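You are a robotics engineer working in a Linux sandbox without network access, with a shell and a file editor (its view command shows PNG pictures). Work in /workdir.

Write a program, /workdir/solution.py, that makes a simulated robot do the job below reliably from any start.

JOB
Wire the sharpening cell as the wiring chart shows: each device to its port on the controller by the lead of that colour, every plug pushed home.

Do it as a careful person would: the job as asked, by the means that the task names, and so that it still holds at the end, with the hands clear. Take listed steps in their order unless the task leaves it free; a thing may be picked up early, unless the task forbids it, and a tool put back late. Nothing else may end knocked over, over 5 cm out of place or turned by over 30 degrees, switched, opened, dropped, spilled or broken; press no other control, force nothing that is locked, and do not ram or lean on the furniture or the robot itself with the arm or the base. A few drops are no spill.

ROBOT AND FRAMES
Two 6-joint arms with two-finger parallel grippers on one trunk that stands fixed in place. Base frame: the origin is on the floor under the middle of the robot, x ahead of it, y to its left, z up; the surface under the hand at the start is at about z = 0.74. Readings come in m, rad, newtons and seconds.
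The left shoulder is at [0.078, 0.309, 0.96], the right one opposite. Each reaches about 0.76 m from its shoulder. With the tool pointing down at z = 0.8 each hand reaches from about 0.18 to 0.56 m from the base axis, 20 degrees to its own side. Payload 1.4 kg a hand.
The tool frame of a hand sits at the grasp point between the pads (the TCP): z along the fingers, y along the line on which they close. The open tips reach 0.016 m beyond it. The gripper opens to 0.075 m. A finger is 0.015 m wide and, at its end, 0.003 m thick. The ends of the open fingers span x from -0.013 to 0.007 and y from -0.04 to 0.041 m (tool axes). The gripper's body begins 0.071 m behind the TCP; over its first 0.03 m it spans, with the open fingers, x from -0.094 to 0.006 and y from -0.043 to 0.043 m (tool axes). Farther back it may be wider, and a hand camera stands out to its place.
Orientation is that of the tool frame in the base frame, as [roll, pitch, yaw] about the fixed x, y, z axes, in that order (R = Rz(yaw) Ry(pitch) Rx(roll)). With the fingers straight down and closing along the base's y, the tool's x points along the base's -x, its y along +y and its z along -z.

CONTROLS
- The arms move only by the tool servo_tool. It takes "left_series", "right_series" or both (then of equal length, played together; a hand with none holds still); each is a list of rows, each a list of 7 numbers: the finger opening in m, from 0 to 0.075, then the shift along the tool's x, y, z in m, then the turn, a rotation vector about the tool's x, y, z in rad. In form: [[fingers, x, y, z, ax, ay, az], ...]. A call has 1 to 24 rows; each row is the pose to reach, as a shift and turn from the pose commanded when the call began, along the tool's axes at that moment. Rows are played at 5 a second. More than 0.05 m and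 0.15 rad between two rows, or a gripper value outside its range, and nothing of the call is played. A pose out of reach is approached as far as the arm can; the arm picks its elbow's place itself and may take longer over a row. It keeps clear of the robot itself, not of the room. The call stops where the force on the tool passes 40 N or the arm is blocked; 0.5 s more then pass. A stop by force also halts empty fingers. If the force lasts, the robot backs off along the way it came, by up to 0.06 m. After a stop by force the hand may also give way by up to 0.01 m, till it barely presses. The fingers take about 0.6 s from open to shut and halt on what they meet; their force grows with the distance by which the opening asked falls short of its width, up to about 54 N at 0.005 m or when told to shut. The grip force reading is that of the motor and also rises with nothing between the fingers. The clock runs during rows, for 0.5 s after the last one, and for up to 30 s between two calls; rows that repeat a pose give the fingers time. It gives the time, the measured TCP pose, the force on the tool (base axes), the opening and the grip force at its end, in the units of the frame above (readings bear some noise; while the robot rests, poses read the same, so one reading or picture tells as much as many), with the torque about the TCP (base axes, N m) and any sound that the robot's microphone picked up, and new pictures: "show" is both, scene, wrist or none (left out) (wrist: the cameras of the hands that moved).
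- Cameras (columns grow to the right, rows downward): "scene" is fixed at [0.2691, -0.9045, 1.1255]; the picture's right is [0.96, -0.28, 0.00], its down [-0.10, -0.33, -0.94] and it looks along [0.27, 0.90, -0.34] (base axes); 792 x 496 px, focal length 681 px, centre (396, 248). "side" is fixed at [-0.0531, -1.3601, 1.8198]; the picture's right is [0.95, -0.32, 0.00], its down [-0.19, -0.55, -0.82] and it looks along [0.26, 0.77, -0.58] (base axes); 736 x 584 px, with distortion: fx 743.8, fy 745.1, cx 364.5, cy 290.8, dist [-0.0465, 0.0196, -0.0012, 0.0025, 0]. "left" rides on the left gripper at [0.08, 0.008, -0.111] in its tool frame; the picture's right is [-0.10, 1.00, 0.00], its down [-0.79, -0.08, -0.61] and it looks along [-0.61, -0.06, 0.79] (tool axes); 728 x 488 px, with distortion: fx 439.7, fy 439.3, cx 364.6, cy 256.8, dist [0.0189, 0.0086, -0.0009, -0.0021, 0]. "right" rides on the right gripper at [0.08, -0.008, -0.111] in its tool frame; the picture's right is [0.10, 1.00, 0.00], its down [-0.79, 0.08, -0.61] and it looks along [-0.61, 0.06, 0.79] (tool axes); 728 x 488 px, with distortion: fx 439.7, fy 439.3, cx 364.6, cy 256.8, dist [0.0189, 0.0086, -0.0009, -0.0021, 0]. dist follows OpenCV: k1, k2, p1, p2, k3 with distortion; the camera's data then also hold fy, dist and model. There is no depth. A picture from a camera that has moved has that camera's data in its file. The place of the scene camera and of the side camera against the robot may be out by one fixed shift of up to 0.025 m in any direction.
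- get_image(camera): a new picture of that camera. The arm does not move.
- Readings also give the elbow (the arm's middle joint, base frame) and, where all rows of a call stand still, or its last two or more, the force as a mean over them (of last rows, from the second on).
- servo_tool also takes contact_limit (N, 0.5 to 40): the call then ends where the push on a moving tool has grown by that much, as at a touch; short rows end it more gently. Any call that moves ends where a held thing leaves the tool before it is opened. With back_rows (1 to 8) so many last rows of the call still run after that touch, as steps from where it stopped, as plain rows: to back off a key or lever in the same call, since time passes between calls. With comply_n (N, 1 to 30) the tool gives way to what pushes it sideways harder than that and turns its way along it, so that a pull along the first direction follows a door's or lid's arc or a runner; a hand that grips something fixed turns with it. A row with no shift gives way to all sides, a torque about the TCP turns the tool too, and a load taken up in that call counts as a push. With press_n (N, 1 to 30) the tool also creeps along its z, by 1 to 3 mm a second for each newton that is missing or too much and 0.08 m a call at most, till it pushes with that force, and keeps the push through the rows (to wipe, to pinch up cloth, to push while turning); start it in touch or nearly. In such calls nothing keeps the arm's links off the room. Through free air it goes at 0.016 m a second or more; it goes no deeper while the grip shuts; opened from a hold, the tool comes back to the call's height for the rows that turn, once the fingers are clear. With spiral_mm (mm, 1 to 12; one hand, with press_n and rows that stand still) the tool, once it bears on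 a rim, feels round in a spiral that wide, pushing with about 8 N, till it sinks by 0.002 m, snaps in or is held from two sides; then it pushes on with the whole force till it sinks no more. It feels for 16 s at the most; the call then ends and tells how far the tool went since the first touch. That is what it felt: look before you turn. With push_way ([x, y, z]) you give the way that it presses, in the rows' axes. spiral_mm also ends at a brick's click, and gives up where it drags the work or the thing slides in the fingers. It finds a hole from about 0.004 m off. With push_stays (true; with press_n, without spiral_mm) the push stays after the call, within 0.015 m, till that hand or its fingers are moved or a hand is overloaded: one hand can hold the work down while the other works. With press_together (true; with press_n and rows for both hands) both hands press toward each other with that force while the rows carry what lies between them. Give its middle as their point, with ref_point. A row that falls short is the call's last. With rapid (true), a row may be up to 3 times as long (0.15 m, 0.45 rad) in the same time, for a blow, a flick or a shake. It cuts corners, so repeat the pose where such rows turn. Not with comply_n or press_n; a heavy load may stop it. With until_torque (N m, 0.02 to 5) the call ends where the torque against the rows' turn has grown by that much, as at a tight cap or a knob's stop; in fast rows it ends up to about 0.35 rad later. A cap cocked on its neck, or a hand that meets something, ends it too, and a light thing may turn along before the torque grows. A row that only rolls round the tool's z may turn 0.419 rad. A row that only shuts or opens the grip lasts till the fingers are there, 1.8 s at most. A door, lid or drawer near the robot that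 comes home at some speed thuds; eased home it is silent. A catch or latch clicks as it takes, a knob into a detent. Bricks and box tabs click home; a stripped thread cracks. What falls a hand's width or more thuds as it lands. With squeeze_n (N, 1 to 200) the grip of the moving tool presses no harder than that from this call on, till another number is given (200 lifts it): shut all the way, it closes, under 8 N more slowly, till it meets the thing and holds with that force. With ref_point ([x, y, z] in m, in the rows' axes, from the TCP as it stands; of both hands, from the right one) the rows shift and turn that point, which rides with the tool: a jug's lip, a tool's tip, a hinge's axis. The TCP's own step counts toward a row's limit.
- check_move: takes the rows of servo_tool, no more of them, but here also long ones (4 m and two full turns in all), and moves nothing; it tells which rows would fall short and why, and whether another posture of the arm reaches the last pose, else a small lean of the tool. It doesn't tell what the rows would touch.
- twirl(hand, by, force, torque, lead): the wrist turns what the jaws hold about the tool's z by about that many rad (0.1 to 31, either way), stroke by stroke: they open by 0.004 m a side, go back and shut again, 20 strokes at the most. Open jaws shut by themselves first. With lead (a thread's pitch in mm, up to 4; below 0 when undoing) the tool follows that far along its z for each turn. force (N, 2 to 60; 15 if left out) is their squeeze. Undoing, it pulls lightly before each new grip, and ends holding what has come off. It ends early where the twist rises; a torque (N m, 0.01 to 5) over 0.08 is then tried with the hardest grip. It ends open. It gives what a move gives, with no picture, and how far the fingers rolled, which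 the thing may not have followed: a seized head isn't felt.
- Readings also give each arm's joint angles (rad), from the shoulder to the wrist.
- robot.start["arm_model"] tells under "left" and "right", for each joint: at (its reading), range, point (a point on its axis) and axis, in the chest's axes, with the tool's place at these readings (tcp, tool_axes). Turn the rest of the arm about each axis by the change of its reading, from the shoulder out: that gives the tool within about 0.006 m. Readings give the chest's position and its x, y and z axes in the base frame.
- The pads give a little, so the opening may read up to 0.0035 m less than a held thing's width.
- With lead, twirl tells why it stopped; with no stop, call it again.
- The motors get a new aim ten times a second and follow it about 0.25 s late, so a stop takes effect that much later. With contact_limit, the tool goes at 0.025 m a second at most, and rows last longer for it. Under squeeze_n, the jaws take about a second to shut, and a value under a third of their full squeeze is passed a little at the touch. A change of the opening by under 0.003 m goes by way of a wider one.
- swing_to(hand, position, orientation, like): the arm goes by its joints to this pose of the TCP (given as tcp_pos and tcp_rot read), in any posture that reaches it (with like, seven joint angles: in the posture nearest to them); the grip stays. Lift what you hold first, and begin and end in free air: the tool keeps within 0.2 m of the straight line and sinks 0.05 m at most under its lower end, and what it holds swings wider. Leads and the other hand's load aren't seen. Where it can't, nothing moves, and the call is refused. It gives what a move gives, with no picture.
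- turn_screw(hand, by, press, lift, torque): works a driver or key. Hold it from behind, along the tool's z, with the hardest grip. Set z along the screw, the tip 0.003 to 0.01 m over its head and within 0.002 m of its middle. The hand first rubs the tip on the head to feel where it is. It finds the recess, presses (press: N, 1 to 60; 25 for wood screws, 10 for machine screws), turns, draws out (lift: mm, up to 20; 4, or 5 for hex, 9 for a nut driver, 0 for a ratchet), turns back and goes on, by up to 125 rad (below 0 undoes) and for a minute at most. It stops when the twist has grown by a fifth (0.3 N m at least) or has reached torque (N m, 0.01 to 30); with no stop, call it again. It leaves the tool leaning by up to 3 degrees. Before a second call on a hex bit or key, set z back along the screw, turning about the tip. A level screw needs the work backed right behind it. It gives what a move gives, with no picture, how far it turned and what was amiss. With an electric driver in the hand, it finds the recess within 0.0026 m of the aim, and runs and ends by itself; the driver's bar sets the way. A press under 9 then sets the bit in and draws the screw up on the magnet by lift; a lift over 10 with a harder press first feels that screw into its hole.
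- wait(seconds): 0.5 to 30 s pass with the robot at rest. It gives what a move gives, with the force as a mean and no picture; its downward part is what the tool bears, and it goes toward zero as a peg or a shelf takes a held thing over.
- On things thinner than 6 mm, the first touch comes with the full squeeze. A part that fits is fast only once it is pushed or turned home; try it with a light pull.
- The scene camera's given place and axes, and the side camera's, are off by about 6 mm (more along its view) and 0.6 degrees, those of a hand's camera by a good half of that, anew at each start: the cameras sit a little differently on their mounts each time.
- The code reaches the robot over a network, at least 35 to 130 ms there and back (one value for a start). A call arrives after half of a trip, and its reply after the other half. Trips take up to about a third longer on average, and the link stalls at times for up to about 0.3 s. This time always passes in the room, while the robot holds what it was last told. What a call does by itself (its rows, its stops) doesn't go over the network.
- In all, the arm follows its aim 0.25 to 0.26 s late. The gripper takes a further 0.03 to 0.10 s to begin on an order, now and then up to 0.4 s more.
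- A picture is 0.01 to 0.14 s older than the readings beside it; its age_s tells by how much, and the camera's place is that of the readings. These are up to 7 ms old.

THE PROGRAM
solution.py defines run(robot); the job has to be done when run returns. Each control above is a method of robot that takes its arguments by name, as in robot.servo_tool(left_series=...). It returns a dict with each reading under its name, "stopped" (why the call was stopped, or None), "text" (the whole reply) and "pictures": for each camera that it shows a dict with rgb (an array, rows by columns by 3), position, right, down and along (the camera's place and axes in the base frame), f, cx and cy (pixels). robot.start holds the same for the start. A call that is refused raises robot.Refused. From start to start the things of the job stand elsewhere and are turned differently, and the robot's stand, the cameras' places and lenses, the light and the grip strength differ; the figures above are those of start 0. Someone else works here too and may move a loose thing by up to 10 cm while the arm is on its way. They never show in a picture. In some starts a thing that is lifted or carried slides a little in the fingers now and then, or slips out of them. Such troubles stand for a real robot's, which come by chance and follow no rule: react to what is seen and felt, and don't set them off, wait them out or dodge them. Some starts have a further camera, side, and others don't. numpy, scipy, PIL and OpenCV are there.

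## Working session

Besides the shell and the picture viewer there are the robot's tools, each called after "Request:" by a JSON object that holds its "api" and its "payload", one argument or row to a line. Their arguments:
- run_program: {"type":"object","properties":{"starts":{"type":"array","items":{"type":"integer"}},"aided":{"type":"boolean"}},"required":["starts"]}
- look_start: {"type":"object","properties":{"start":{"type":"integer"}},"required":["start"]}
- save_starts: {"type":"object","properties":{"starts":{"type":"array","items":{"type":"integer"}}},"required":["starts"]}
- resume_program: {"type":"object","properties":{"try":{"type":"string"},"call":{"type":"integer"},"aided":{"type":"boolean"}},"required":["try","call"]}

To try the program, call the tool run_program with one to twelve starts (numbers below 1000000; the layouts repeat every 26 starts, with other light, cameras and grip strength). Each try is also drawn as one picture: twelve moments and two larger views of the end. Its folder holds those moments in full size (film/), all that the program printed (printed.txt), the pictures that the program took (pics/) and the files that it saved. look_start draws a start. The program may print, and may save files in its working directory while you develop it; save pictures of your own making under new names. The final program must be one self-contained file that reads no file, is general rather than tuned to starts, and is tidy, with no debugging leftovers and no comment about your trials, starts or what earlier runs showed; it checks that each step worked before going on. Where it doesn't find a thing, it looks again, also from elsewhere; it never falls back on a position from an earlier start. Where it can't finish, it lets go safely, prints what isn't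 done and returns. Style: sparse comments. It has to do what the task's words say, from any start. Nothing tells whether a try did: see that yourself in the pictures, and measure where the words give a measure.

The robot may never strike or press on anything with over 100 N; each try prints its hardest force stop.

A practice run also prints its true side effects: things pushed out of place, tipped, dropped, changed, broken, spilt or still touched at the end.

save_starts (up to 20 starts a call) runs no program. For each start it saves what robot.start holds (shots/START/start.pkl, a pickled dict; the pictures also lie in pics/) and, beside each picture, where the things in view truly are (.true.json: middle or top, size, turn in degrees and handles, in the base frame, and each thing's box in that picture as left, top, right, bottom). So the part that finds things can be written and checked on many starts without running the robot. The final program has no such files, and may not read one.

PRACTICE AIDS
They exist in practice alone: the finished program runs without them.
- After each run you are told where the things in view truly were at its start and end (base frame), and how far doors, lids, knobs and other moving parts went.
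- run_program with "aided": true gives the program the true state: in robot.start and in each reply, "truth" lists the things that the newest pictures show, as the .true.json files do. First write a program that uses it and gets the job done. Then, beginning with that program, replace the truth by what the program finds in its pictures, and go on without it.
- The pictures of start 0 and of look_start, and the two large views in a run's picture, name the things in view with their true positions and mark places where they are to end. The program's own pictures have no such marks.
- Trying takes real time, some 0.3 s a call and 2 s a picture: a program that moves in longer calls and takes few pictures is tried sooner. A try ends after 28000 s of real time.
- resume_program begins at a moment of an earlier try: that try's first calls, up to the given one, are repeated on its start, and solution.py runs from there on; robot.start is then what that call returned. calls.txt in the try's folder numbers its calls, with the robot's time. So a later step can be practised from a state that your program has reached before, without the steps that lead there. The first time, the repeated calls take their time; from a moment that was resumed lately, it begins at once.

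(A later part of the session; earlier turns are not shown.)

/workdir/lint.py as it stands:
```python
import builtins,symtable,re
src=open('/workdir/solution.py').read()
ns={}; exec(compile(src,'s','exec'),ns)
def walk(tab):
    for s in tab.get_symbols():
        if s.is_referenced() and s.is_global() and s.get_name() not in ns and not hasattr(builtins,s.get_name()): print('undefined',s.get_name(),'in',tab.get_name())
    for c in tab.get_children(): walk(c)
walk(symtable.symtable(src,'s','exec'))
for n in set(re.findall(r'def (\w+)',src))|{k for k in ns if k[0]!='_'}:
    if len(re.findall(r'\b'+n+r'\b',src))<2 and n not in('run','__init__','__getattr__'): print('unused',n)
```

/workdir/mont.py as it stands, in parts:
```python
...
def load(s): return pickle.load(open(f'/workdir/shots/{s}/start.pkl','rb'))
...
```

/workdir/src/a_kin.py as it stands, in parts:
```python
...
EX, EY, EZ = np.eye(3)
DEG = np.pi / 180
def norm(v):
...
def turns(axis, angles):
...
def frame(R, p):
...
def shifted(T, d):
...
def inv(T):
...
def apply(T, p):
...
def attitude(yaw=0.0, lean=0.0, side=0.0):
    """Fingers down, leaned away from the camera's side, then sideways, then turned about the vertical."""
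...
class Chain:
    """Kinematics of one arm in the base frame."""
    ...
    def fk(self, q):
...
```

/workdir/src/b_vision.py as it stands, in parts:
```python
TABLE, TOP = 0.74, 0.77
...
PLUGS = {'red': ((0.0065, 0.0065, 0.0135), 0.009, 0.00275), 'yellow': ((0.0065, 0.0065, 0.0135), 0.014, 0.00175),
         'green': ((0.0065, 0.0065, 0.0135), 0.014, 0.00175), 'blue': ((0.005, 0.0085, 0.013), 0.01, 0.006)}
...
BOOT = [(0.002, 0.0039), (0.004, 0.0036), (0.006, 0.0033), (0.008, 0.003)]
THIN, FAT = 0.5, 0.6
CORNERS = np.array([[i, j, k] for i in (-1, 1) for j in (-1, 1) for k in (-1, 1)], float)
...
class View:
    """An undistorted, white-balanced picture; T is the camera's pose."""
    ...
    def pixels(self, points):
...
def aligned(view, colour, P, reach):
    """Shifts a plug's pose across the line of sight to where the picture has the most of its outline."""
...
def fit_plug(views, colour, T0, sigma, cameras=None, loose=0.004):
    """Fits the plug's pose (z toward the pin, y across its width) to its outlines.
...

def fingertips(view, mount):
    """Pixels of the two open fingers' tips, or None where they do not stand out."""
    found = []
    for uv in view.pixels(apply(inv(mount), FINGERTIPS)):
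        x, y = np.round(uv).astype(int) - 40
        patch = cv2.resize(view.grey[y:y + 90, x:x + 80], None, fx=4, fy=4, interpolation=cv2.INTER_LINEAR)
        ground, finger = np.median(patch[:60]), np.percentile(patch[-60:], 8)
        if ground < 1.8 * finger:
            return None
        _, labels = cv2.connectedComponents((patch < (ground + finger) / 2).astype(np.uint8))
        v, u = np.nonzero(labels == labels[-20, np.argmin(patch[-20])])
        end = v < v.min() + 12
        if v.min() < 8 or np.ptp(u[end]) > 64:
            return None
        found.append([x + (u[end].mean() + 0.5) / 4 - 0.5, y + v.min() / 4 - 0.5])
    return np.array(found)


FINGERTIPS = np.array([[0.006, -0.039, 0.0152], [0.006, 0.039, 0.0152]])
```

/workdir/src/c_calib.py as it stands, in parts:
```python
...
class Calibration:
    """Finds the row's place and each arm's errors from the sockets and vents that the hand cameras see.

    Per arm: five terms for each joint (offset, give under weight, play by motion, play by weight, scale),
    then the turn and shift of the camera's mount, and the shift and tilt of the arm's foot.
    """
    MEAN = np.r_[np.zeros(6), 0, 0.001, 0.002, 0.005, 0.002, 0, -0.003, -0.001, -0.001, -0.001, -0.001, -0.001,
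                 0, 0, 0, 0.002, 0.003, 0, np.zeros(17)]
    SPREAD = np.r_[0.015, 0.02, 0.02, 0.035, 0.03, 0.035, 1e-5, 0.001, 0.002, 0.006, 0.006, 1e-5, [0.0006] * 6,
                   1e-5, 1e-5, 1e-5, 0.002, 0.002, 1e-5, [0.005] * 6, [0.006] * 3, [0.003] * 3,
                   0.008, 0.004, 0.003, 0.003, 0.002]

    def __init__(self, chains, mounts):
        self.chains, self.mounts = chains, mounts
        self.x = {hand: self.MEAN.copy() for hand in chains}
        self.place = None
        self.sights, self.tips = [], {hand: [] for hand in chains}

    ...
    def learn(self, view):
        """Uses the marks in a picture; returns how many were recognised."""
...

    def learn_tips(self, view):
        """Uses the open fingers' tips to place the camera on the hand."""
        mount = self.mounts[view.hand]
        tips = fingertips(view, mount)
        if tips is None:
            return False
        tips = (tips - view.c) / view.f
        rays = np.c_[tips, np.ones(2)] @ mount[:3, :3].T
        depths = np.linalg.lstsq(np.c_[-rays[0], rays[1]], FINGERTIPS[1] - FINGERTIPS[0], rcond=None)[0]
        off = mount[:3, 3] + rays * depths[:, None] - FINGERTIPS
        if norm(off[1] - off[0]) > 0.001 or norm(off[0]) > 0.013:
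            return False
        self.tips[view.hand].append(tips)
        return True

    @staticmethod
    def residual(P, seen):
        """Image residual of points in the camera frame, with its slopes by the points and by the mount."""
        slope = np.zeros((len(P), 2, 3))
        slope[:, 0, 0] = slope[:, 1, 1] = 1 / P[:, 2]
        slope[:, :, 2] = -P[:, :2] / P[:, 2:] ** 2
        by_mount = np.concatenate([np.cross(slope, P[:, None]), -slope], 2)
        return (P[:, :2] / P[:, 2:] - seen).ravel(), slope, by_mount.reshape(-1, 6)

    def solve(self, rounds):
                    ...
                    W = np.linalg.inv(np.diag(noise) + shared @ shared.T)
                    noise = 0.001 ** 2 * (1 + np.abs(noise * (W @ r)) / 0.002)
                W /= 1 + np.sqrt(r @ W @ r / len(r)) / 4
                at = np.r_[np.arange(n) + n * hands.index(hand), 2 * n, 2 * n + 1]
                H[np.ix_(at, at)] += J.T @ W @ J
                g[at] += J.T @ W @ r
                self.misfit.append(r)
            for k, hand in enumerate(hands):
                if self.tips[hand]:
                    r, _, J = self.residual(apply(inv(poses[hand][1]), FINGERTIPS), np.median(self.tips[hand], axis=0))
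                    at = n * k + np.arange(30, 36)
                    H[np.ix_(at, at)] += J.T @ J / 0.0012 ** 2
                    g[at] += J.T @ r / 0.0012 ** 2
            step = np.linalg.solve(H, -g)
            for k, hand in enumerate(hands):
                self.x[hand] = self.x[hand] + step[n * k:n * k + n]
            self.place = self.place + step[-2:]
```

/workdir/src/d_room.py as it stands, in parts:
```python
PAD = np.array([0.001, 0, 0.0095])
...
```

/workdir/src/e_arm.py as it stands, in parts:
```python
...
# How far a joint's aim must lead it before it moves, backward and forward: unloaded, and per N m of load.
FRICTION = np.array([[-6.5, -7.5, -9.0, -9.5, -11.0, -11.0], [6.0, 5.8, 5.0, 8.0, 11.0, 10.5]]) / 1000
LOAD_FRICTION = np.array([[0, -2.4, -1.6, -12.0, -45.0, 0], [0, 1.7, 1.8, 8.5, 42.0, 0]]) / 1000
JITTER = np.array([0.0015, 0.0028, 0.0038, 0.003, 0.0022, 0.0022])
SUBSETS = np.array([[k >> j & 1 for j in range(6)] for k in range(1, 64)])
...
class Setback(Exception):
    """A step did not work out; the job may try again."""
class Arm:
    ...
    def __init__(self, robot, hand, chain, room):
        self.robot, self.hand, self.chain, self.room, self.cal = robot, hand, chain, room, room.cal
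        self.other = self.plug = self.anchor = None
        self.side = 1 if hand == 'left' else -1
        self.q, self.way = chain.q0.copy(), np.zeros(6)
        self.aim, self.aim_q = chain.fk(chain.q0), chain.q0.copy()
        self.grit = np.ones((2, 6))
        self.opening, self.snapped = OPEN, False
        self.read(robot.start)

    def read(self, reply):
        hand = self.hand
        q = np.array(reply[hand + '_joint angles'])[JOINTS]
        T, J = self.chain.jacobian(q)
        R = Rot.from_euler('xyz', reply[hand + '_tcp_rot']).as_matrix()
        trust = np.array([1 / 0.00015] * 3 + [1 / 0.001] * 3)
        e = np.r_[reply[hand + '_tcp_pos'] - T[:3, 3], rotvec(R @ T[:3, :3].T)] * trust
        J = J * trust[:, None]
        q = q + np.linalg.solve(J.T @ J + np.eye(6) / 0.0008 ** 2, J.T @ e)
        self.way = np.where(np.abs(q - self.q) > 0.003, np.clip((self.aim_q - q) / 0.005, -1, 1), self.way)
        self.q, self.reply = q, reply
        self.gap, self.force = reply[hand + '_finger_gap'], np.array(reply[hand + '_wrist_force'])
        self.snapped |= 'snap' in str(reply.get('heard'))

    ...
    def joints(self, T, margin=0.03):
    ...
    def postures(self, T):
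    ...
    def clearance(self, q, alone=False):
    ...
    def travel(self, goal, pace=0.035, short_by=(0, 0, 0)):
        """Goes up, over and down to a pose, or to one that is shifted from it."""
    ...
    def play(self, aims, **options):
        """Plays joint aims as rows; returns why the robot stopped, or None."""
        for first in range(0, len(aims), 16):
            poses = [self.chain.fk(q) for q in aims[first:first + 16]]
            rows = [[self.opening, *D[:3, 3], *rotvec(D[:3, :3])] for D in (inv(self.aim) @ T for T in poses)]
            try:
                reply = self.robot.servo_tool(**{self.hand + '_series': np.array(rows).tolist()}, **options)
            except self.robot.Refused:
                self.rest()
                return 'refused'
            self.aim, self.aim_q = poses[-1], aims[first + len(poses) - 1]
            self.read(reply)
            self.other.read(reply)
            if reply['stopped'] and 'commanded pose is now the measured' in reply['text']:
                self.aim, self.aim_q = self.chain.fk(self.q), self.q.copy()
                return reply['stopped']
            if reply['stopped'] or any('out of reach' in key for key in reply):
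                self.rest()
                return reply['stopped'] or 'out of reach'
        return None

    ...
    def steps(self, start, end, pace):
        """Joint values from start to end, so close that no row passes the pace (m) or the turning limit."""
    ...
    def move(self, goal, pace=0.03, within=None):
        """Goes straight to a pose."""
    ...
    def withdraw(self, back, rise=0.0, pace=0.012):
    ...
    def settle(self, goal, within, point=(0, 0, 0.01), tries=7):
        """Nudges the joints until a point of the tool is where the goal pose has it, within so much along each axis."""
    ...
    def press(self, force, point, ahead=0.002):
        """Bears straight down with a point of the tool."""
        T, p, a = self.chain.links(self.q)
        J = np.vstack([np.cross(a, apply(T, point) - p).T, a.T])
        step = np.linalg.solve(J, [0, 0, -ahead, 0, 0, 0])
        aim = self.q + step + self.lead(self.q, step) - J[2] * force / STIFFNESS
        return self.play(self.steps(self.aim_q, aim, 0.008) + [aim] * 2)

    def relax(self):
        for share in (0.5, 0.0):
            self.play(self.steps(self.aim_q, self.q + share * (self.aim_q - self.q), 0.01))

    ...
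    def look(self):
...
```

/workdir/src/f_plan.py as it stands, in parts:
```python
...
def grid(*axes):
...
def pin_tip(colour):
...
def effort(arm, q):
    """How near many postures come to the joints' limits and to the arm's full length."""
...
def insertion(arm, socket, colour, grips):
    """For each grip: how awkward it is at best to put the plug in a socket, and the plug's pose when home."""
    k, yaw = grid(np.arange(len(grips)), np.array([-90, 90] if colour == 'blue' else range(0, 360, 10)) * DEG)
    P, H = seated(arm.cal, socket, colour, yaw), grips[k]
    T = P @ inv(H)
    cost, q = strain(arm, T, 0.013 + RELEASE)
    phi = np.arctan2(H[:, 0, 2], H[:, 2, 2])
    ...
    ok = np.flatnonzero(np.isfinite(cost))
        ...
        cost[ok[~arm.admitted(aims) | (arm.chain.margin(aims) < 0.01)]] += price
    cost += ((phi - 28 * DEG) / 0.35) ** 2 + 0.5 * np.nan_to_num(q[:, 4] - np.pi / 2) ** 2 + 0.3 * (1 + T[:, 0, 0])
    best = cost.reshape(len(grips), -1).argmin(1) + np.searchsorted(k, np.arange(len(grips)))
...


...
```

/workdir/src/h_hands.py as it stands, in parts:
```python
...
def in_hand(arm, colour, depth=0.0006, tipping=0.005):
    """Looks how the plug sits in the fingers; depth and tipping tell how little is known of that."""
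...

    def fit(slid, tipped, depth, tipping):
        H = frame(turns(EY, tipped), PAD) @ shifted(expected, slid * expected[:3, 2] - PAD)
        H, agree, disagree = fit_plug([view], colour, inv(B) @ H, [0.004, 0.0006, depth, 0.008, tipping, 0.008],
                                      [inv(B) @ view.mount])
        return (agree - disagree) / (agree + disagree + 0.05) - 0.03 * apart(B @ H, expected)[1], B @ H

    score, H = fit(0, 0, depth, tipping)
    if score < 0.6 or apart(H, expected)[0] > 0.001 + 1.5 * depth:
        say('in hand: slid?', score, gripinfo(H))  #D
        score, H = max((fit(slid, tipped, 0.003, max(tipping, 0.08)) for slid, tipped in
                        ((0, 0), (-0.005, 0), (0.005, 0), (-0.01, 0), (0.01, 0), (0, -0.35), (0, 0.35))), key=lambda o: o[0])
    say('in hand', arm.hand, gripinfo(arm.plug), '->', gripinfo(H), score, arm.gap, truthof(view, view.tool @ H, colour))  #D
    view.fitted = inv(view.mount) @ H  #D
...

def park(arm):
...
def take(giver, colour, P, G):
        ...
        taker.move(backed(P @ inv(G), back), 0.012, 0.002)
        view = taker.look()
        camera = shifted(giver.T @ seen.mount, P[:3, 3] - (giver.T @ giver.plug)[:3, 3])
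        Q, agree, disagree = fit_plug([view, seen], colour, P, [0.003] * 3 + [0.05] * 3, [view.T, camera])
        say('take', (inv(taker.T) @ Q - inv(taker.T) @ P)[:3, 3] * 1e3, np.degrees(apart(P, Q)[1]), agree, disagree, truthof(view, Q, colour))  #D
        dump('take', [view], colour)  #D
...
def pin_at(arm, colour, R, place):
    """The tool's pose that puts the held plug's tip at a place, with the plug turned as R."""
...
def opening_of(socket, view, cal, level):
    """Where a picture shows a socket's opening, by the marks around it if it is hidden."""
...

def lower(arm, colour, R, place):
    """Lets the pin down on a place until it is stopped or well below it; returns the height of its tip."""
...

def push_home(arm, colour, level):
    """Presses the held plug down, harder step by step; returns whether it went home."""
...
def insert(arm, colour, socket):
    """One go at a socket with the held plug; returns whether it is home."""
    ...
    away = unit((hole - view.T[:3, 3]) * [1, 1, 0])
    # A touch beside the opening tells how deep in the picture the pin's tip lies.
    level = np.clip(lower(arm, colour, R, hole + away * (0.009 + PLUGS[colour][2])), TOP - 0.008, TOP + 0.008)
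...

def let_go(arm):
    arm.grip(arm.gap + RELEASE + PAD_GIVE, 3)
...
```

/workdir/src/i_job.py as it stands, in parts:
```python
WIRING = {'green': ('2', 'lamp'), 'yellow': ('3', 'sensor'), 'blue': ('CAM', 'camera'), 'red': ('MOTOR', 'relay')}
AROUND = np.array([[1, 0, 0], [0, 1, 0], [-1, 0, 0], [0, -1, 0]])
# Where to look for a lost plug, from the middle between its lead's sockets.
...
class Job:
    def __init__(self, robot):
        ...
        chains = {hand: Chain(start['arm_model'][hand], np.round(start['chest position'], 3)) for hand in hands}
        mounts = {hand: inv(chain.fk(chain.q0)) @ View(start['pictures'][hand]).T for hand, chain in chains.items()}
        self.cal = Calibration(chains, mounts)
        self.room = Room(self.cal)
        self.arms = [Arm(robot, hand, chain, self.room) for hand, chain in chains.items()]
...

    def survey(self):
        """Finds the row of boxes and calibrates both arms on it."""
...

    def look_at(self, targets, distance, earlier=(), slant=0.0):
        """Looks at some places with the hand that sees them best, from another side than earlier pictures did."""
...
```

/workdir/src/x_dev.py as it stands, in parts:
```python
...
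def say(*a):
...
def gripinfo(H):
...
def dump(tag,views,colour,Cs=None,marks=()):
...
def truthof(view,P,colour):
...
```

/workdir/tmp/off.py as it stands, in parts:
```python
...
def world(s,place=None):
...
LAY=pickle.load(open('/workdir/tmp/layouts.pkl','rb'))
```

View /workdir/tmp/m.png

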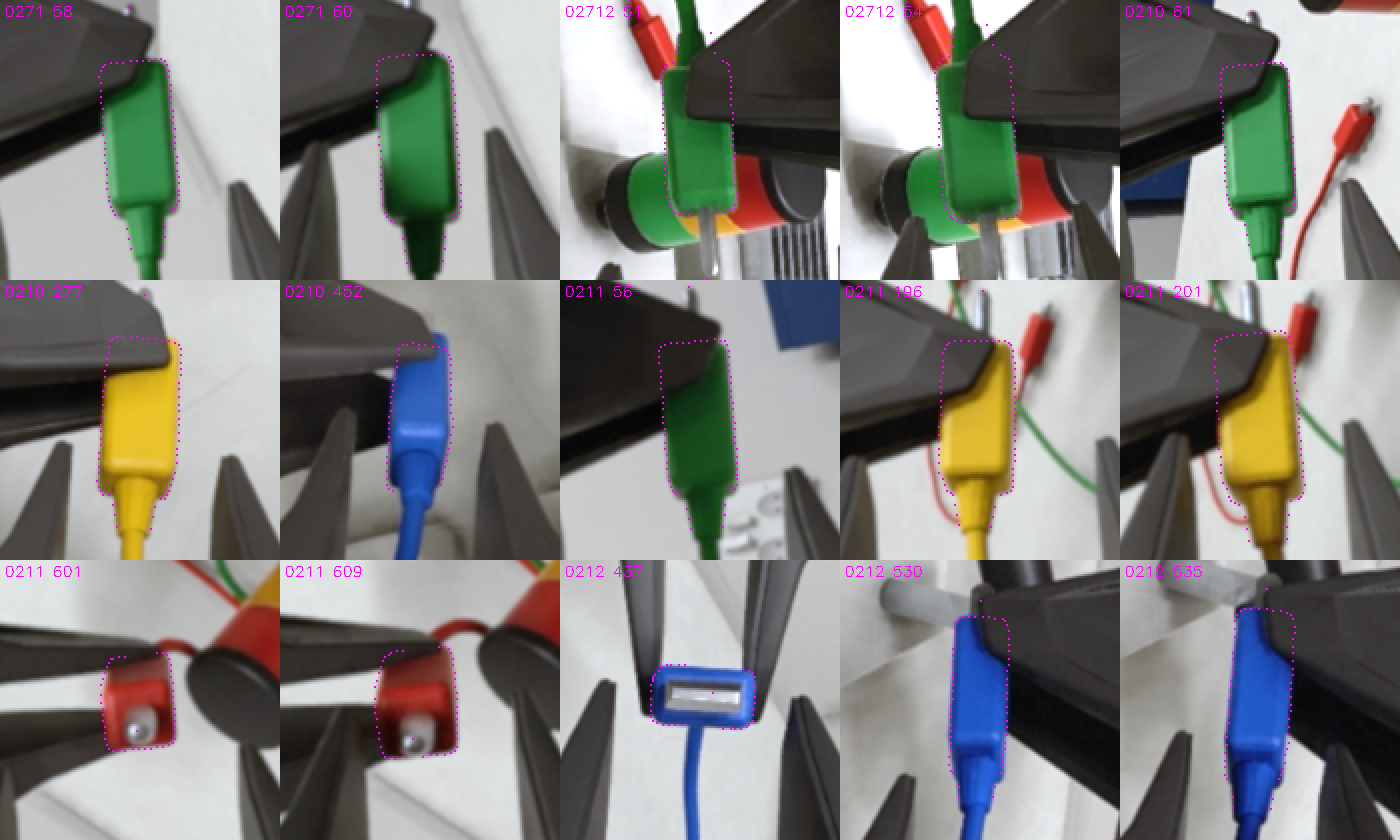

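```bash
cd /workdir && python3 - <<'E'
def sub(f,a,b,n=1):
    s=open(f).read()
    assert s.count(a)>=1,(f,a)
    open(f,'w').write(s.replace(a,b) if n==0 else s.replace(a,b,n))
f='src/b_vision.py'
sub(f,'''def fingertips(view, mount):
    """Pixels of the two open fingers' tips, or None where they do not stand out."""
    found = []
    for uv in view.pixels(apply(inv(mount), FINGERTIPS)):
        x, y = np.round(uv).astype(int) - 40
        patch = cv2.resize(view.grey[y:y + 90, x:x + 80]''','''def fingertips(grey, expected):
    """Pixels of the two open fingers' tips, or None where they do not stand out."""
    found = []
    for uv in expected:
        x, y = np.round(uv).astype(int) - 40
        patch = cv2.resize(grey[y:y + 90, x:x + 80]''')
sub(f,'''

FINGERTIPS = np.array([[0.006, -0.039, 0.0152], [0.006, 0.039, 0.0152]])''','')
sub(f,"THIN, FAT","FINGERTIPS = np.array([[0.006, -0.039, 0.0152], [0.006, 0.039, 0.0152]])\nTHIN, FAT")
f='src/c_calib.py'
sub(f,"self.sights, self.tips = [], {hand: [] for hand in chains}","self.sights, self.tips, self.brightest = [], {}, {}")
s=open(f).read(); a=s.index('    def learn_tips'); b=s.index('    @staticmethod')
s=s[:a]+'''    def learn_tips(self, hand, view):
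        """Places the camera on the hand by the open fingers' tips, which stay dark while the ground changes."""
        mount = self.mounts[hand]
        self.brightest[hand] = np.maximum(self.brightest.get(hand, 0), np.minimum(view.grey, 0.9))
        tips = fingertips(self.brightest[hand], view.pixels(apply(inv(mount), FINGERTIPS)))
        if tips is None:
            return
        tips = (tips - view.c) / view.f
        rays = np.c_[tips, np.ones(2)] @ mount[:3, :3].T
        depths = np.linalg.lstsq(np.c_[-rays[0], rays[1]], FINGERTIPS[1] - FINGERTIPS[0], rcond=None)[0]
        off = mount[:3, 3] + rays * depths[:, None] - FINGERTIPS
        self.off = off  #D
        if norm(off[1] - off[0]) < 0.001 and norm(off[0]) < 0.013:
            self.tips[hand] = tips

'''+s[b:]
s=s.replace("if self.tips[hand]:","if hand in self.tips:").replace("np.median(self.tips[hand], axis=0))","self.tips[hand])")
s=s.replace("0.002, 0, -0.003, -0.001,","0.002, 0, 0, -0.001,")
open(f,'w').write(s)
E
cat > tmp/t1.py <<'E'
import sys; sys.path.insert(0,'/workdir')
from dev import *
import pickle
for run in ['021_start0','021_start1','021_start2','021_start3','027_start1','027_start2','027_start12','026_start0','026_start1','025_start7','025_start5','025_start6','025_start4']:
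  for hand in ('left','right'):
    try: st=pickle.load(open(f'shots/{run.split("start")[1]}/start.pkl','rb'))
    except Exception as e: print(e); continue
    files=sorted(glob.glob(f'/workdir/runs/{run}/pics/*_{hand}.png'),key=lambda f:int(f.split('/')[-1].split('_')[0]))[:6 if not(run.endswith('12') and hand=='left') else 3]
    ch=Chain(st['arm_model'][hand],np.round(st['chest position'],3)); mounts={hand:inv(ch.fk(ch.q0))@View(st['pictures'][hand]).T}
    cal=Calibration({hand:ch},mounts); single=[];comp=[]
    for f in files:
        p=json.load(open(f[:-4]+'.json')); p['rgb']=np.array(Image.open(f).convert('RGB')); v=View(p)
        c1=Calibration({hand:ch},mounts); c1.learn_tips(hand,v)
        if hand in c1.tips: single.append(c1.tips[hand]*v.f)
        cal.tips={}; cal.learn_tips(hand,v); comp.append(cal.tips[hand]*v.f if hand in cal.tips else None)
    m=np.median(single,axis=0) if single else comp[-1]
    print(run,hand,len(single),' '.join('-' if c is None else '%.1f'%np.abs(c-m).max() for c in comp),None if not files or comp[-1] is None else (comp[-1]-m).ravel().round(1),cal.off[0]*1e3 if hasattr(cal,'off') else '')
E
python3 tmp/t1.py; cat tmp/off.py
```

```text
021_start0 left 4 - 0.2 0.1 0.2 0.2 0.2 [-0.   0.2 -0.   0. ] [ 0.6238 -0.5001  3.1128]
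021_start0 right 3 0.5 0.2 0.2 0.2 0.2 0.2 [0.1 0.  0.  0.2] [-2.6681  1.7875  0.2761]
021_start1 left 3 - 0.7 0.7 0.1 0.1 0.1 [-0.1  0.   0.   0. ] [ 2.1812  0.9545 -5.4601]
021_start1 right 5 - 0.2 0.2 0.2 0.2 0.2 [-0.   0.  -0.   0.2] [-3.3354 -0.6167  5.151 ]
021_start2 left 4 0.4 0.4 0.4 0.1 0.1 0.1 [ 0.  -0.1 -0.   0.1] [ 4.0863  0.0422 -4.214 ]
021_start2 right 5 0.3 0.0 0.0 0.0 0.0 0.2 [ 0.   0.  -0.   0.2] [4.2282 1.6694 0.5587]
021_start3 left 4 0.3 0.3 0.3 0.0 0.1 0.1 [ 0.1  0.  -0.   0. ] [ 1.0074 -1.5702 -5.002 ]
021_start3 right 4 - 0.1 0.1 0.1 0.1 0.1 [-0.  -0.1 -0.1  0. ] [-0.2314  1.867   2.707 ]
027_start1 left 3 - 0.7 0.6 0.2 0.2 0.2 [-0.1 -0.2 -0.   0. ] [ 2.1596  0.9543 -5.4261]
027_start1 right 4 - 0.4 0.1 0.1 0.1 0.1 [-0.   0.1 -0.   0.1] [-3.3456 -0.6215  5.1681]
027_start2 left 4 0.5 0.5 0.5 0.0 0.1 0.1 [ 0.1  0.  -0.   0. ] [ 4.0666  0.0503 -4.1828]
027_start2 right 5 0.3 0.0 0.0 0.0 0.0 0.0 [ 0.  0. -0.  0.] [4.2289 1.6626 0.5562]
027_start12 left 1 0.0 0.2 0.2 [0.  0.  0.1 0.2] [-2.2139  3.1735  1.5792]
027_start12 right 4 0.2 - 0.2 0.2 0.2 0.1 [-0.1  0.   0.1  0. ] [-3.2185  1.7544  1.0962]
026_start0 left 0 - None 
026_start0 right 1 0.0 [0. 0. 0. 0.] [-2.8056  1.7663  0.1838]
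026_start1 left 0 - None 
026_start1 right 0 - None [-10.0394  -3.7876  16.8202]
025_start7 left 0 - None [ 10.1648   6.7903 -15.8637]
025_start7 right 1 0.0 [0. 0. 0. 0.] [-1.3173  1.1738  2.6133]
025_start5 left 0 - None 
025_start5 right 0 - None 
025_start6 left 0 - None [ 0.5903  0.563  -4.4403]
025_start6 right 0 - None 
025_start4 left 0 - None 
025_start4 right 0 - None 
import sys; sys.path.insert(0,'/workdir')
from dev import *
class Fake:
    def __init__(s,st): s.start=st
def world(s,place=None):
    st=load(s); ch={h:Chain(st['arm_model'][h],np.array([0,0,.96])) for h in ('left','right')}
    cal=Calibration(ch,{h:inv(ch[h].fk(ch[h].q0))@View(st['pictures'][h]).T for h in ch}); room=Room(cal)
    arms={h:Arm(Fake(st),h,ch[h],room) for h in ch}; arms['left'].other=arms['right']; arms['right'].other=arms['left']
    cal.place=place
    return cal,room,arms
LAY=pickle.load(open('/workdir/tmp/layouts.pkl','rb'))
```

```bash
cd /workdir && cat > sub.py <<'E'
def sub(f,a,b):
    f='/workdir/src/'+f
    s=open(f).read()
    assert s.count(a)==1,(f,s.count(a),a)
    open(f,'w').write(s.replace(a,b))
def part(f,a,b,new):
    f='/workdir/src/'+f
    s=open(f).read(); i=s.index(a); j=s.index(b,i+1) if b else len(s)
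    open(f,'w').write(s[:i]+new+s[j:])
E
python3 - <<'E'
from sub import *
f='e_arm.py'
sub(f,"FRICTION = np.array([[-6.5, -7.5, -9.0, -9.5, -11.0, -11.0], [6.0, 5.8,","FRICTION = np.array([[-9.5, -7.5, -9.0, -9.5, -11.0, -11.0], [9.0, 5.8,")
sub(f,"JITTER = ","PLAY = np.array([0.003, 0, 0, 0, 0, 0])\nJITTER = ")
sub(f,"self.q, self.way = chain.q0.copy(), np.zeros(6)","self.q, self.motors, self.way = chain.q0.copy(), chain.q0.copy(), np.zeros(6)")
sub(f,'''        self.way = np.where(np.abs(q - self.q) > 0.003, np.clip((self.aim_q - q) / 0.005, -1, 1), self.way)
        self.q, self.reply = q, reply
''','''        # Which side of its play each joint lies on: the one that it is pulled to, or else as far as it has crossed.
        lag = self.aim_q - q
        self.way = np.where(np.abs(lag) > 0.006, np.sign(lag), np.clip(self.way + (q - self.motors) / 0.003, -1, 1))
        self.motors, self.q, self.reply = q, q - PLAY * self.way, reply
''')
sub(f,'''                self.aim, self.aim_q = self.chain.fk(self.q), self.q.copy()
                return reply['stopped']''','''                self.aim, self.aim_q = self.chain.fk(self.motors), self.motors
                return reply['stopped']''')
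sub(f,'''                continue
        self.aim, self.aim_q = self.chain.fk(self.q), self.q.copy()''','''                continue
        self.aim, self.aim_q = self.chain.fk(self.motors), self.motors''')
sub(f,"return self.play(self.steps(self.aim_q, aim, 0.008) + [aim] * 2)","return self.play(self.steps(self.aim_q, aim, 0.018) + [aim])")
sub(f,"self.aim_q - self.q), 0.01))","self.aim_q - self.q), 0.018))")
f='f_plan.py'
sub(f,"((phi - 28 * DEG) / 0.35) ** 2","((phi - 22 * DEG) / 0.26) ** 2")
f='h_hands.py'
part(f,"    def fit(slid","    say('in hand', arm.hand",'''    def fit(slid, tipped, depth, tipping):
        H = frame(turns(EY, tipped), PAD) @ shifted(expected, slid * expected[:3, 2] - PAD)
        H, agree, disagree = fit_plug([view], colour, inv(B) @ H, [0.004, 0.0006, depth, 0.008, tipping, 0.008],
                                      [inv(B) @ view.mount])
        return (agree - disagree) / (agree + disagree + 0.05) - 0.4 * abs(tipped), B @ H

    score, H = fit(0, 0, depth, tipping)
    if score < 0.6 or norm((H - expected)[::2, 3]) > 0.0012 + 1.5 * depth:
        say('in hand: slid?', score, gripinfo(H))  #D
        moves = [(slid, 0) for slid in (0, -0.005, 0.005, -0.01, 0.01)] + [(0, k * 0.2) for k in (-3, -2, -1, 1, 2, 3)]
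        score, H = max((fit(*move, 0.002, max(tipping, 0.025)) for move in moves), key=lambda option: option[0])
''')
sub(f,'''        view = taker.look()
        camera =''','''        view = taker.look()
        before = P  #D
        P = aligned(view, colour, P, 0.008 + 0.3 * back)
        camera =''')
sub(f,"say('take', (inv(taker.T) @ Q - inv(taker.T) @ P)[:3, 3] * 1e3","say('take', (inv(taker.T) @ Q - inv(taker.T) @ before)[:3, 3] * 1e3")
part(f,"def lower(","def push_home",'''def lower(arm, colour, R, place, within):
    """Lets the pin down on a place until it rests there, within so much, or is well below it."""
    tip, stalls = apply(arm.plug, pin_tip(colour)), 0
    T = pin_at(arm, colour, R, place + 0.004 * EZ)
    arm.move(T, 0.004)
    arm.settle(T, (within, within, 0.002), tip, 4)
    lowest, grit = apply(arm.T, tip)[2], arm.grit.copy()
    trace = [(apply(arm.T, tip) - place) * 1e3]  #D
    for _ in range(16):
        arm.settle(pin_at(arm, colour, R, np.r_[place[:2], lowest - 0.0022 - 0.001 * min(stalls, 2)]), 0.0008, tip, 1)
        at = apply(arm.T, tip)
        stalls, lowest = (stalls + 1, lowest) if at[2] > lowest - 0.0006 else (0, at[2])
        # What stops the pin is not the joints' friction.
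        arm.grit = grit.copy()
        trace.append((at - place) * 1e3)  #D
        if stalls >= 3 and norm((at - place)[:2]) < within or stalls == 7 or lowest < place[2] - 0.006:
            break
    say('lower', *['%.1f,%.1f,%.1f' % tuple(t) for t in trace], truthof(None, arm.T @ arm.plug, colour))  #D


''')
part(f,"    # A touch beside the opening","def let_go",'''    # With the pin's tip resting beside the opening, one picture tells how far apart they are.
    lower(arm, colour, R, hole + away * (0.009 + PLUGS[colour][2]), 0.002)
    view = in_hand(arm, colour)
    level = np.clip(apply(arm.T @ arm.plug, pin_tip(colour))[2], TOP - 0.008, TOP + 0.008)
    hole = opening_of(socket, view, cal, level)
    dump('socket', view, colour, marks=[hole])  #D
    for nudge in (0, -0.0018, 0.0018):
        arm.withdraw(0, level + 0.006 - apply(arm.T @ arm.plug, pin_tip(colour))[2])
        arm.snapped = False
        lower(arm, colour, R, hole + nudge * away, 0.0008)
        if push_home(arm, colour, level):
            return True
    arm.withdraw(0, 0.025)
    return False


''')
f='i_job.py'
part(f,"        mounts = {hand","        self.room = Room",'''        views = {hand: View(start['pictures'][hand]) for hand in hands}
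        self.cal = Calibration(chains, {hand: inv(chain.fk(chain.q0)) @ views[hand].T for hand, chain in chains.items()})
        for hand, view in views.items():
            self.cal.learn_tips(hand, view)
''')
part(f,"    def survey(self)","    def look_at",'''    def study(self, arm, T):
        """Calibrates an arm on a picture from a pose; returns how many marks it showed."""
        arm.travel(T)
        view = arm.look()
        self.cal.learn_tips(arm.hand, view)
        return self.cal.learn(view)

    def survey(self):
        """Finds the row of boxes and calibrates both arms on it."""
        for arm in self.arms:
            park(arm)
        for arm in self.arms[::-1]:
            R = attitude(-20 * DEG * arm.side, 10 * DEG)
            if not any(self.study(arm, frame(R, [x, y * arm.side, 0.97])) for x, y in FIRST_LOOKS):
                raise Setback('the controller was not found')
            for x, y, z, yaw, lean, side in LATER_LOOKS:
                ahead, aside = grid((0, 0.03, -0.03), (0, 0.04, 0.08, 0.12, 0.16))
                places = np.c_[x + ahead, (y + aside) * arm.side, z + 0 * aside]
                poses = frame(attitude(arm.side * yaw * DEG, lean * DEG, arm.side * side * DEG), apply(self.cal.row, places))
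                q = arm.postures(poses)
                cost = effort(arm, q) + 20 * np.hypot(ahead, aside)
                cost[arm.clearance(np.nan_to_num(q)) < 0.015] = np.inf
                if np.isfinite(cost.min()):
                    self.study(arm, poses[cost.argmin()])
            park(arm)
        say('survey', self.cal.place, list(self.cal.tips), len(self.cal.sights))  #D

''')
sub(f,"AROUND = ",'''# For the right or left hand: places from which to look for the controller, then poses in the row's frame.
FIRST_LOOKS = [(0.33, 0.05), (0.38, 0.0), (0.29, 0.0), (0.36, 0.14), (0.42, 0.08), (0.33, -0.08)]
LATER_LOOKS = [(0.02, 0.0, 0.9, -25, 25, 0), (-0.03, -0.04, 0.93, -30, 10, -20), (0.0, 0.05, 0.88, 10, 15, 15),
               (0.0, 0.14, 0.95, -60, 0, 0), (0.0, 0.28, 0.95, 0, 10, 0)]
AROUND = ''')
E
cat > tmp/p4.py <<'E'
from off import *
print(type(LAY), LAY[0] if 0 in LAY or isinstance(LAY,list) else list(LAY.items())[0])
cal,room,arms=world(0,np.array([.3,0]))
print(arms['left'].chain.lo)
for place in ([.3,-.08],[.3,.04],[.3,-.14],[.43,-.14],[.43,.045],[.395,-.129]):
    cal.place=np.array(place)
    for arm in arms.values():
        arm.other.q=arm.other.joints(frame(attitude(0,25*DEG),[.3,.36*arm.other.side,1.04]))
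        o=[]
        for x, y, z, yaw, lean, side in LATER_LOOKS:
                ahead, aside = grid((0, 0.03, -0.03), (0, 0.04, 0.08, 0.12, 0.16))
                places = np.c_[x + ahead, (y + aside) * arm.side, z + 0 * aside]
                poses = frame(attitude(arm.side * yaw * DEG, lean * DEG, arm.side * side * DEG), apply(cal.row, places))
                q = arm.postures(poses)
                cost = effort(arm, q) + 20 * np.hypot(ahead, aside)
                cost[arm.clearance(np.nan_to_num(q)) < 0.015] = np.inf
                k=cost.argmin(); o.append('%.1f(%.2f,%.2f)'%(cost[k],ahead[k],aside[k]))
        print(place,arm.hand,*o)
E
python3 build.py && python3 lint.py; cd tmp && python3 p4.py
```

```text
undefined i in top
undefined j in top
undefined k in top
undefined name in top
undefined y in top
undefined a in top
undefined z in top
unused LOG
unused job_load
unused NUM
<class 'dict'> (array([ 0.3045, -0.0801]), [('blue', (0.493, 0.282, 0.745), -73.0), ('blue', (0.534, 0.148, 0.745), -73.0), ('yellow', (0.448, 0.116, 0.746), -87.0), ('yellow', (0.455, -0.023, 0.746), -87.0), ('green', (0.448, -0.066, 0.746), -86.0), ('green', (0.457, -0.206, 0.746), -86.0), ('red', (0.544, -0.294, 0.746), -112.0), ('red', (0.492, -0.424, 0.746), -112.0)])
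[-2.5831 -1.5359  0.6603 -1.5359  0.0349 -2.0595]
[0.3, -0.08] left 0.0(0.00,0.00) 0.0(0.00,0.00) 0.4(0.00,0.00) 0.0(0.00,0.00) 0.0(0.00,0.00)
[0.3, -0.08] right 0.0(0.00,0.00) 0.0(0.00,0.00) 0.0(0.00,0.00) 0.0(0.00,0.00) 0.0(0.00,0.00)
[0.3, 0.04] left 0.0(0.00,0.00) 0.0(0.00,0.00) 0.0(0.00,0.00) 0.0(0.00,0.00) 0.0(0.00,0.00)
[0.3, 0.04] right 0.0(0.00,0.00) 0.0(0.00,0.00) 0.0(0.00,0.00) 0.0(0.00,0.00) 0.0(0.00,0.00)
[0.3, -0.14] left 0.4(0.00,0.00) 1.0(-0.03,0.04) 1.6(0.00,0.08) 0.8(-0.03,0.00) 0.0(0.00,0.00)
[0.3, -0.14] right 0.0(0.00,0.00) 0.0(0.00,0.00) 0.0(0.00,0.00) 0.0(0.00,0.00) 0.0(0.00,0.00)
[0.43, -0.14] left 1.9(-0.03,0.08) 3.0(-0.03,0.12) 3.1(-0.03,0.12) 3.0(-0.03,0.12) 0.0(0.00,0.00)
[0.43, -0.14] right 0.0(0.00,0.00) 0.0(0.00,0.00) 0.0(0.00,0.00) 0.1(0.00,0.00) 0.0(0.00,0.00)
[0.43, 0.045] left 0.0(0.00,0.00) 0.2(0.00,0.00) 0.0(0.00,0.00) 0.5(0.00,0.00) 0.0(0.00,0.00)
[0.43, 0.045] right 0.4(0.00,0.00) 1.3(-0.03,0.04) 1.2(-0.03,0.04) 1.3(-0.03,0.04) 0.0(0.00,0.00)
[0.395, -0.129] left 1.1(-0.03,0.04) 2.0(-0.03,0.08) 2.4(-0.03,0.08) 1.9(-0.03,0.08) 0.0(0.00,0.00)
[0.395, -0.129] right 0.0(0.00,0.00) 0.0(0.00,0.00) 0.0(0.00,0.00) 0.0(0.00,0.00) 0.0(0.00,0.00)
```

Request:
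{"api": "run_program", "payload": {
  "starts": [1,2,12],
  "aided": true
}}

```text
start 1: the program ran to its end; ended at 1449 s after 1109 calls; force stops 0; side effects: none; picture: runs/029_start1/film.png
truly, at the start (base frame, m): blue lead middle [0.682, 0.117, 0.743]; blue plug middle [0.593, 0.228, 0.745], turned -115.0 degrees; blue plug middle [0.588, 0.09, 0.746], turned -126.0 degrees; yellow lead middle [0.647, -0.003, 0.744]; yellow plug middle [0.525, 0.009, 0.746], turned -66.0 degrees; yellow plug middle [0.58, -0.111, 0.746], turned -60.0 degrees; green lead middle [0.71, -0.16, 0.744]; green plug middle [0.66, -0.027, 0.746], turned -124.0 degrees; green plug middle [0.599, -0.166, 0.746], turned -117.0 degrees; red lead middle [0.664, -0.338, 0.743]; red plug middle [0.557, -0.276, 0.746], turned -86.0 degrees; red plug middle [0.567, -0.416, 0.746], turned -86.0 degrees
truly, at the end (base frame, m): blue lead middle [0.423, 0.165, 0.814]; blue plug middle [0.405, 0.075, 0.784], turned 0.0 degrees; blue plug middle [0.405, 0.29, 0.784], turned -179.0 degrees; yellow lead middle [0.437, 0.082, 0.805]; yellow plug middle [0.405, 0.17, 0.782], turned -12.0 degrees; yellow plug middle [0.405, -0.051, 0.782], turned 70.0 degrees; green lead middle [0.444, -0.154, 0.819]; green plug middle [0.405, -0.009, 0.782], turned -167.0 degrees; green plug middle [0.405, -0.23, 0.782], turned -60.0 degrees; red lead middle [0.456, -0.242, 0.821]; red plug middle [0.405, -0.35, 0.784], turned -109.0 degrees; red plug middle [0.404, -0.135, 0.784], turned -130.0 degrees; door lever middle [0.139, 0.622, 1.021], turned to -0.0 degrees (shut 0.0, open 40.0)
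truly, parts that move: door lever turns from 0 (shut) to 40 (open) degrees: -0 at the start, -0 to -0 on the way, -0 at the end; socket switch turns from -7 (shut) to 7 (open) degrees: -7 at the start, -7 to -7 on the way, -7 at the end; second socket switch turns from -7 (shut) to 7 (open) degrees: 7 at the start, 7 to 7 on the way, 7 at the end
plugged: ['2', '3', 'CAM', 'MOTOR', 'camera', 'lamp', 'relay', 'sensor']

start 2: the program crashed; ended at 716 s after 517 calls; force stops 0; side effects: wc yellow lead is still touched; picture: runs/029_start2/film.png
truly, at the start (base frame, m): blue lead middle [0.663, 0.201, 0.742]; blue plug middle [0.601, 0.308, 0.745], turned -116.0 degrees; blue plug middle [0.541, 0.182, 0.745], turned -116.0 degrees; yellow lead middle [0.703, 0.089, 0.745]; yellow plug middle [0.606, 0.106, 0.746], turned -78.0 degrees; yellow plug middle [0.634, -0.031, 0.746], turned -78.0 degrees; green lead middle [0.706, -0.071, 0.743]; green plug middle [0.604, 0.018, 0.746], turned -80.0 degrees; green plug middle [0.629, -0.12, 0.746], turned -80.0 degrees; red lead middle [0.711, -0.227, 0.743]; red plug middle [0.581, -0.181, 0.746], turned -60.0 degrees; red plug middle [0.651, -0.302, 0.746], turned -60.0 degrees
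truly, at the end (base frame, m): blue lead middle [0.497, 0.323, 0.803]; blue plug middle [0.404, 0.34, 0.784], turned 180.0 degrees; blue plug middle [0.519, 0.195, 0.745], turned -5.0 degrees; yellow lead middle [0.501, 0.212, 0.777]; yellow plug middle [0.471, 0.162, 0.748], turned -59.0 degrees; yellow plug middle [0.405, 0.22, 0.782], turned -11.0 degrees; green lead middle [0.432, -0.094, 0.852]; green plug middle [0.405, 0.041, 0.782], turned -107.0 degrees; green plug middle [0.405, -0.18, 0.782], turned -50.0 degrees; red lead middle [0.711, -0.227, 0.743]; red plug middle [0.581, -0.181, 0.746], turned -60.0 degrees; red plug middle [0.651, -0.302, 0.746], turned -60.0 degrees; wiring chart middle [0.836, 0.001, 0.888], turned -90.0 degrees
truly, parts that move: door lever turns from 0 (shut) to 40 (open) degrees: -0 at the start, -0 to -0 on the way, -0 at the end
Traceback (most recent call last):
  File "solution.py", line 1906, in run
    job.wire()
    ~~~~~~~~^^
  File "solution.py", line 1891, in wire
    self.connect(colour)
    ~~~~~~~~~~~~^^^^^^^^
  File "solution.py", line 1831, in connect
    pick(arm, colour, plug, front)
    ~~~~^^^^^^^^^^^^^^^^^^^^^^^^^^
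  File "solution.py", line 1469, in pick
    T, up = aim()
            ~~~^^
  File "solution.py", line 1453, in aim
    cost, T, opening = picking(arm, plug, colour, front)
                       ~~~~~~~^^^^^^^^^^^^^^^^^^^^^^^^^^
  File "solution.py", line 1096, in picking
    + 12 * clutter(plug, colour, fingers((-0.005, 0, 0.005), (-0.004, -0.001, 0.002), 0.013)))
           ~~~~~~~^^^^^^^^^^^^^^^^^^^^^^^^^^^^^^^^^^^^^^^^^^^^^^^^^^^^^^^^^^^^^^^^^^^^^^^^^^^
  File "solution.py", line 1389, in clutter
    hidden = np.maximum(sample(body, uv), ~view.inside(uv))
                        ~~~~~~^^^^^^^^^^
  File "solution.py", line 183, in sample
    return cv2.remap(image, uv[..., 0], uv[..., 1], cv2.INTER_LINEAR, borderMode=cv2.BORDER_REPLICATE)[0]
           ~~~~~~~~~^^^^^^^^^^^^^^^^^^^^^^^^^^^^^^^^^^^^^^^^^^^^^^^^^^^^^^^^^^^^^^^^^^^^^^^^^^^^^^^^^^
cv2.error: OpenCV(4.12.0) /io/opencv/modules/imgproc/src/imgwarp.cpp:1713: error: (-215:Assertion failed) dst.cols < SHRT_MAX && dst.rows < SHRT_MAX && src.cols < SHRT_MAX && src.rows < SHRT_MAX in function 'remap'

start 12: the program crashed; ended at 502 s after 342 calls; force stops 0; side effects: none; picture: runs/029_start12/film.png
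truly, at the start (base frame, m): blue lead middle [0.723, 0.125, 0.742]; blue plug middle [0.637, 0.214, 0.745], turned -102.0 degrees; blue plug middle [0.609, 0.077, 0.745], turned -102.0 degrees; yellow lead middle [0.693, -0.033, 0.743]; yellow plug middle [0.58, 0.024, 0.746], turned -82.0 degrees; yellow plug middle [0.6, -0.114, 0.746], turned -82.0 degrees; green lead middle [0.627, -0.205, 0.743]; green plug middle [0.514, -0.148, 0.746], turned -83.0 degrees; green plug middle [0.531, -0.287, 0.746], turned -83.0 degrees; red lead middle [0.68, -0.394, 0.743]; red plug middle [0.556, -0.398, 0.746], turned -54.0 degrees; red plug middle [0.638, -0.511, 0.746], turned -54.0 degrees
truly, at the end (base frame, m): blue lead middle [0.723, 0.125, 0.742]; blue plug middle [0.637, 0.214, 0.745], turned -102.0 degrees; blue plug middle [0.609, 0.077, 0.745], turned -102.0 degrees; yellow lead middle [0.465, 0.116, 0.824]; yellow plug middle [0.5, 0.051, 0.747], turned -80.0 degrees; yellow plug middle [0.405, 0.07, 0.782], turned -20.0 degrees; green lead middle [0.431, -0.229, 0.801]; green plug middle [0.405, -0.33, 0.782], turned 101.0 degrees; green plug middle [0.405, -0.109, 0.782], turned -31.0 degrees; red lead middle [0.68, -0.394, 0.743]; red plug middle [0.556, -0.398, 0.746], turned -53.0 degrees; red plug middle [0.638, -0.511, 0.746], turned -54.0 degrees; wiring chart middle [0.843, -0.15, 0.888], turned -90.0 degrees
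truly, parts that move: door lever turns from 0 (shut) to 40 (open) degrees: -0 at the start, -0 to -0 on the way, -0 at the end
Traceback (most recent call last):
  File "solution.py", line 1906, in run
    job.wire()
    ~~~~~~~~^^
  File "solution.py", line 1891, in wire
    self.connect(colour)
    ~~~~~~~~~~~~^^^^^^^^
  File "solution.py", line 1831, in connect
    pick(arm, colour, plug, front)
    ~~~~^^^^^^^^^^^^^^^^^^^^^^^^^^
  File "solution.py", line 1469, in pick
    T, up = aim()
            ~~~^^
  File "solution.py", line 1453, in aim
    cost, T, opening = picking(arm, plug, colour, front)
                       ~~~~~~~^^^^^^^^^^^^^^^^^^^^^^^^^^
  File "solution.py", line 1096, in picking
    + 12 * clutter(plug, colour, fingers((-0.005, 0, 0.005), (-0.004, -0.001, 0.002), 0.013)))
           ~~~~~~~^^^^^^^^^^^^^^^^^^^^^^^^^^^^^^^^^^^^^^^^^^^^^^^^^^^^^^^^^^^^^^^^^^^^^^^^^^^
  File "solution.py", line 1389, in clutter
    hidden = np.maximum(sample(body, uv), ~view.inside(uv))
                        ~~~~~~^^^^^^^^^^
  File "solution.py", line 183, in sample
    return cv2.remap(image, uv[..., 0], uv[..., 1], cv2.INTER_LINEAR, borderMode=cv2.BORDER_REPLICATE)[0]
           ~~~~~~~~~^^^^^^^^^^^^^^^^^^^^^^^^^^^^^^^^^^^^^^^^^^^^^^^^^^^^^^^^^^^^^^^^^^^^^^^^^^^^^^^^^^
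cv2.error: OpenCV(4.12.0) /io/opencv/modules/imgproc/src/imgwarp.cpp:1713: error: (-215:Assertion failed) dst.cols < SHRT_MAX && dst.rows < SHRT_MAX && src.cols < SHRT_MAX && src.rows < SHRT_MAX in function 'remap'
```

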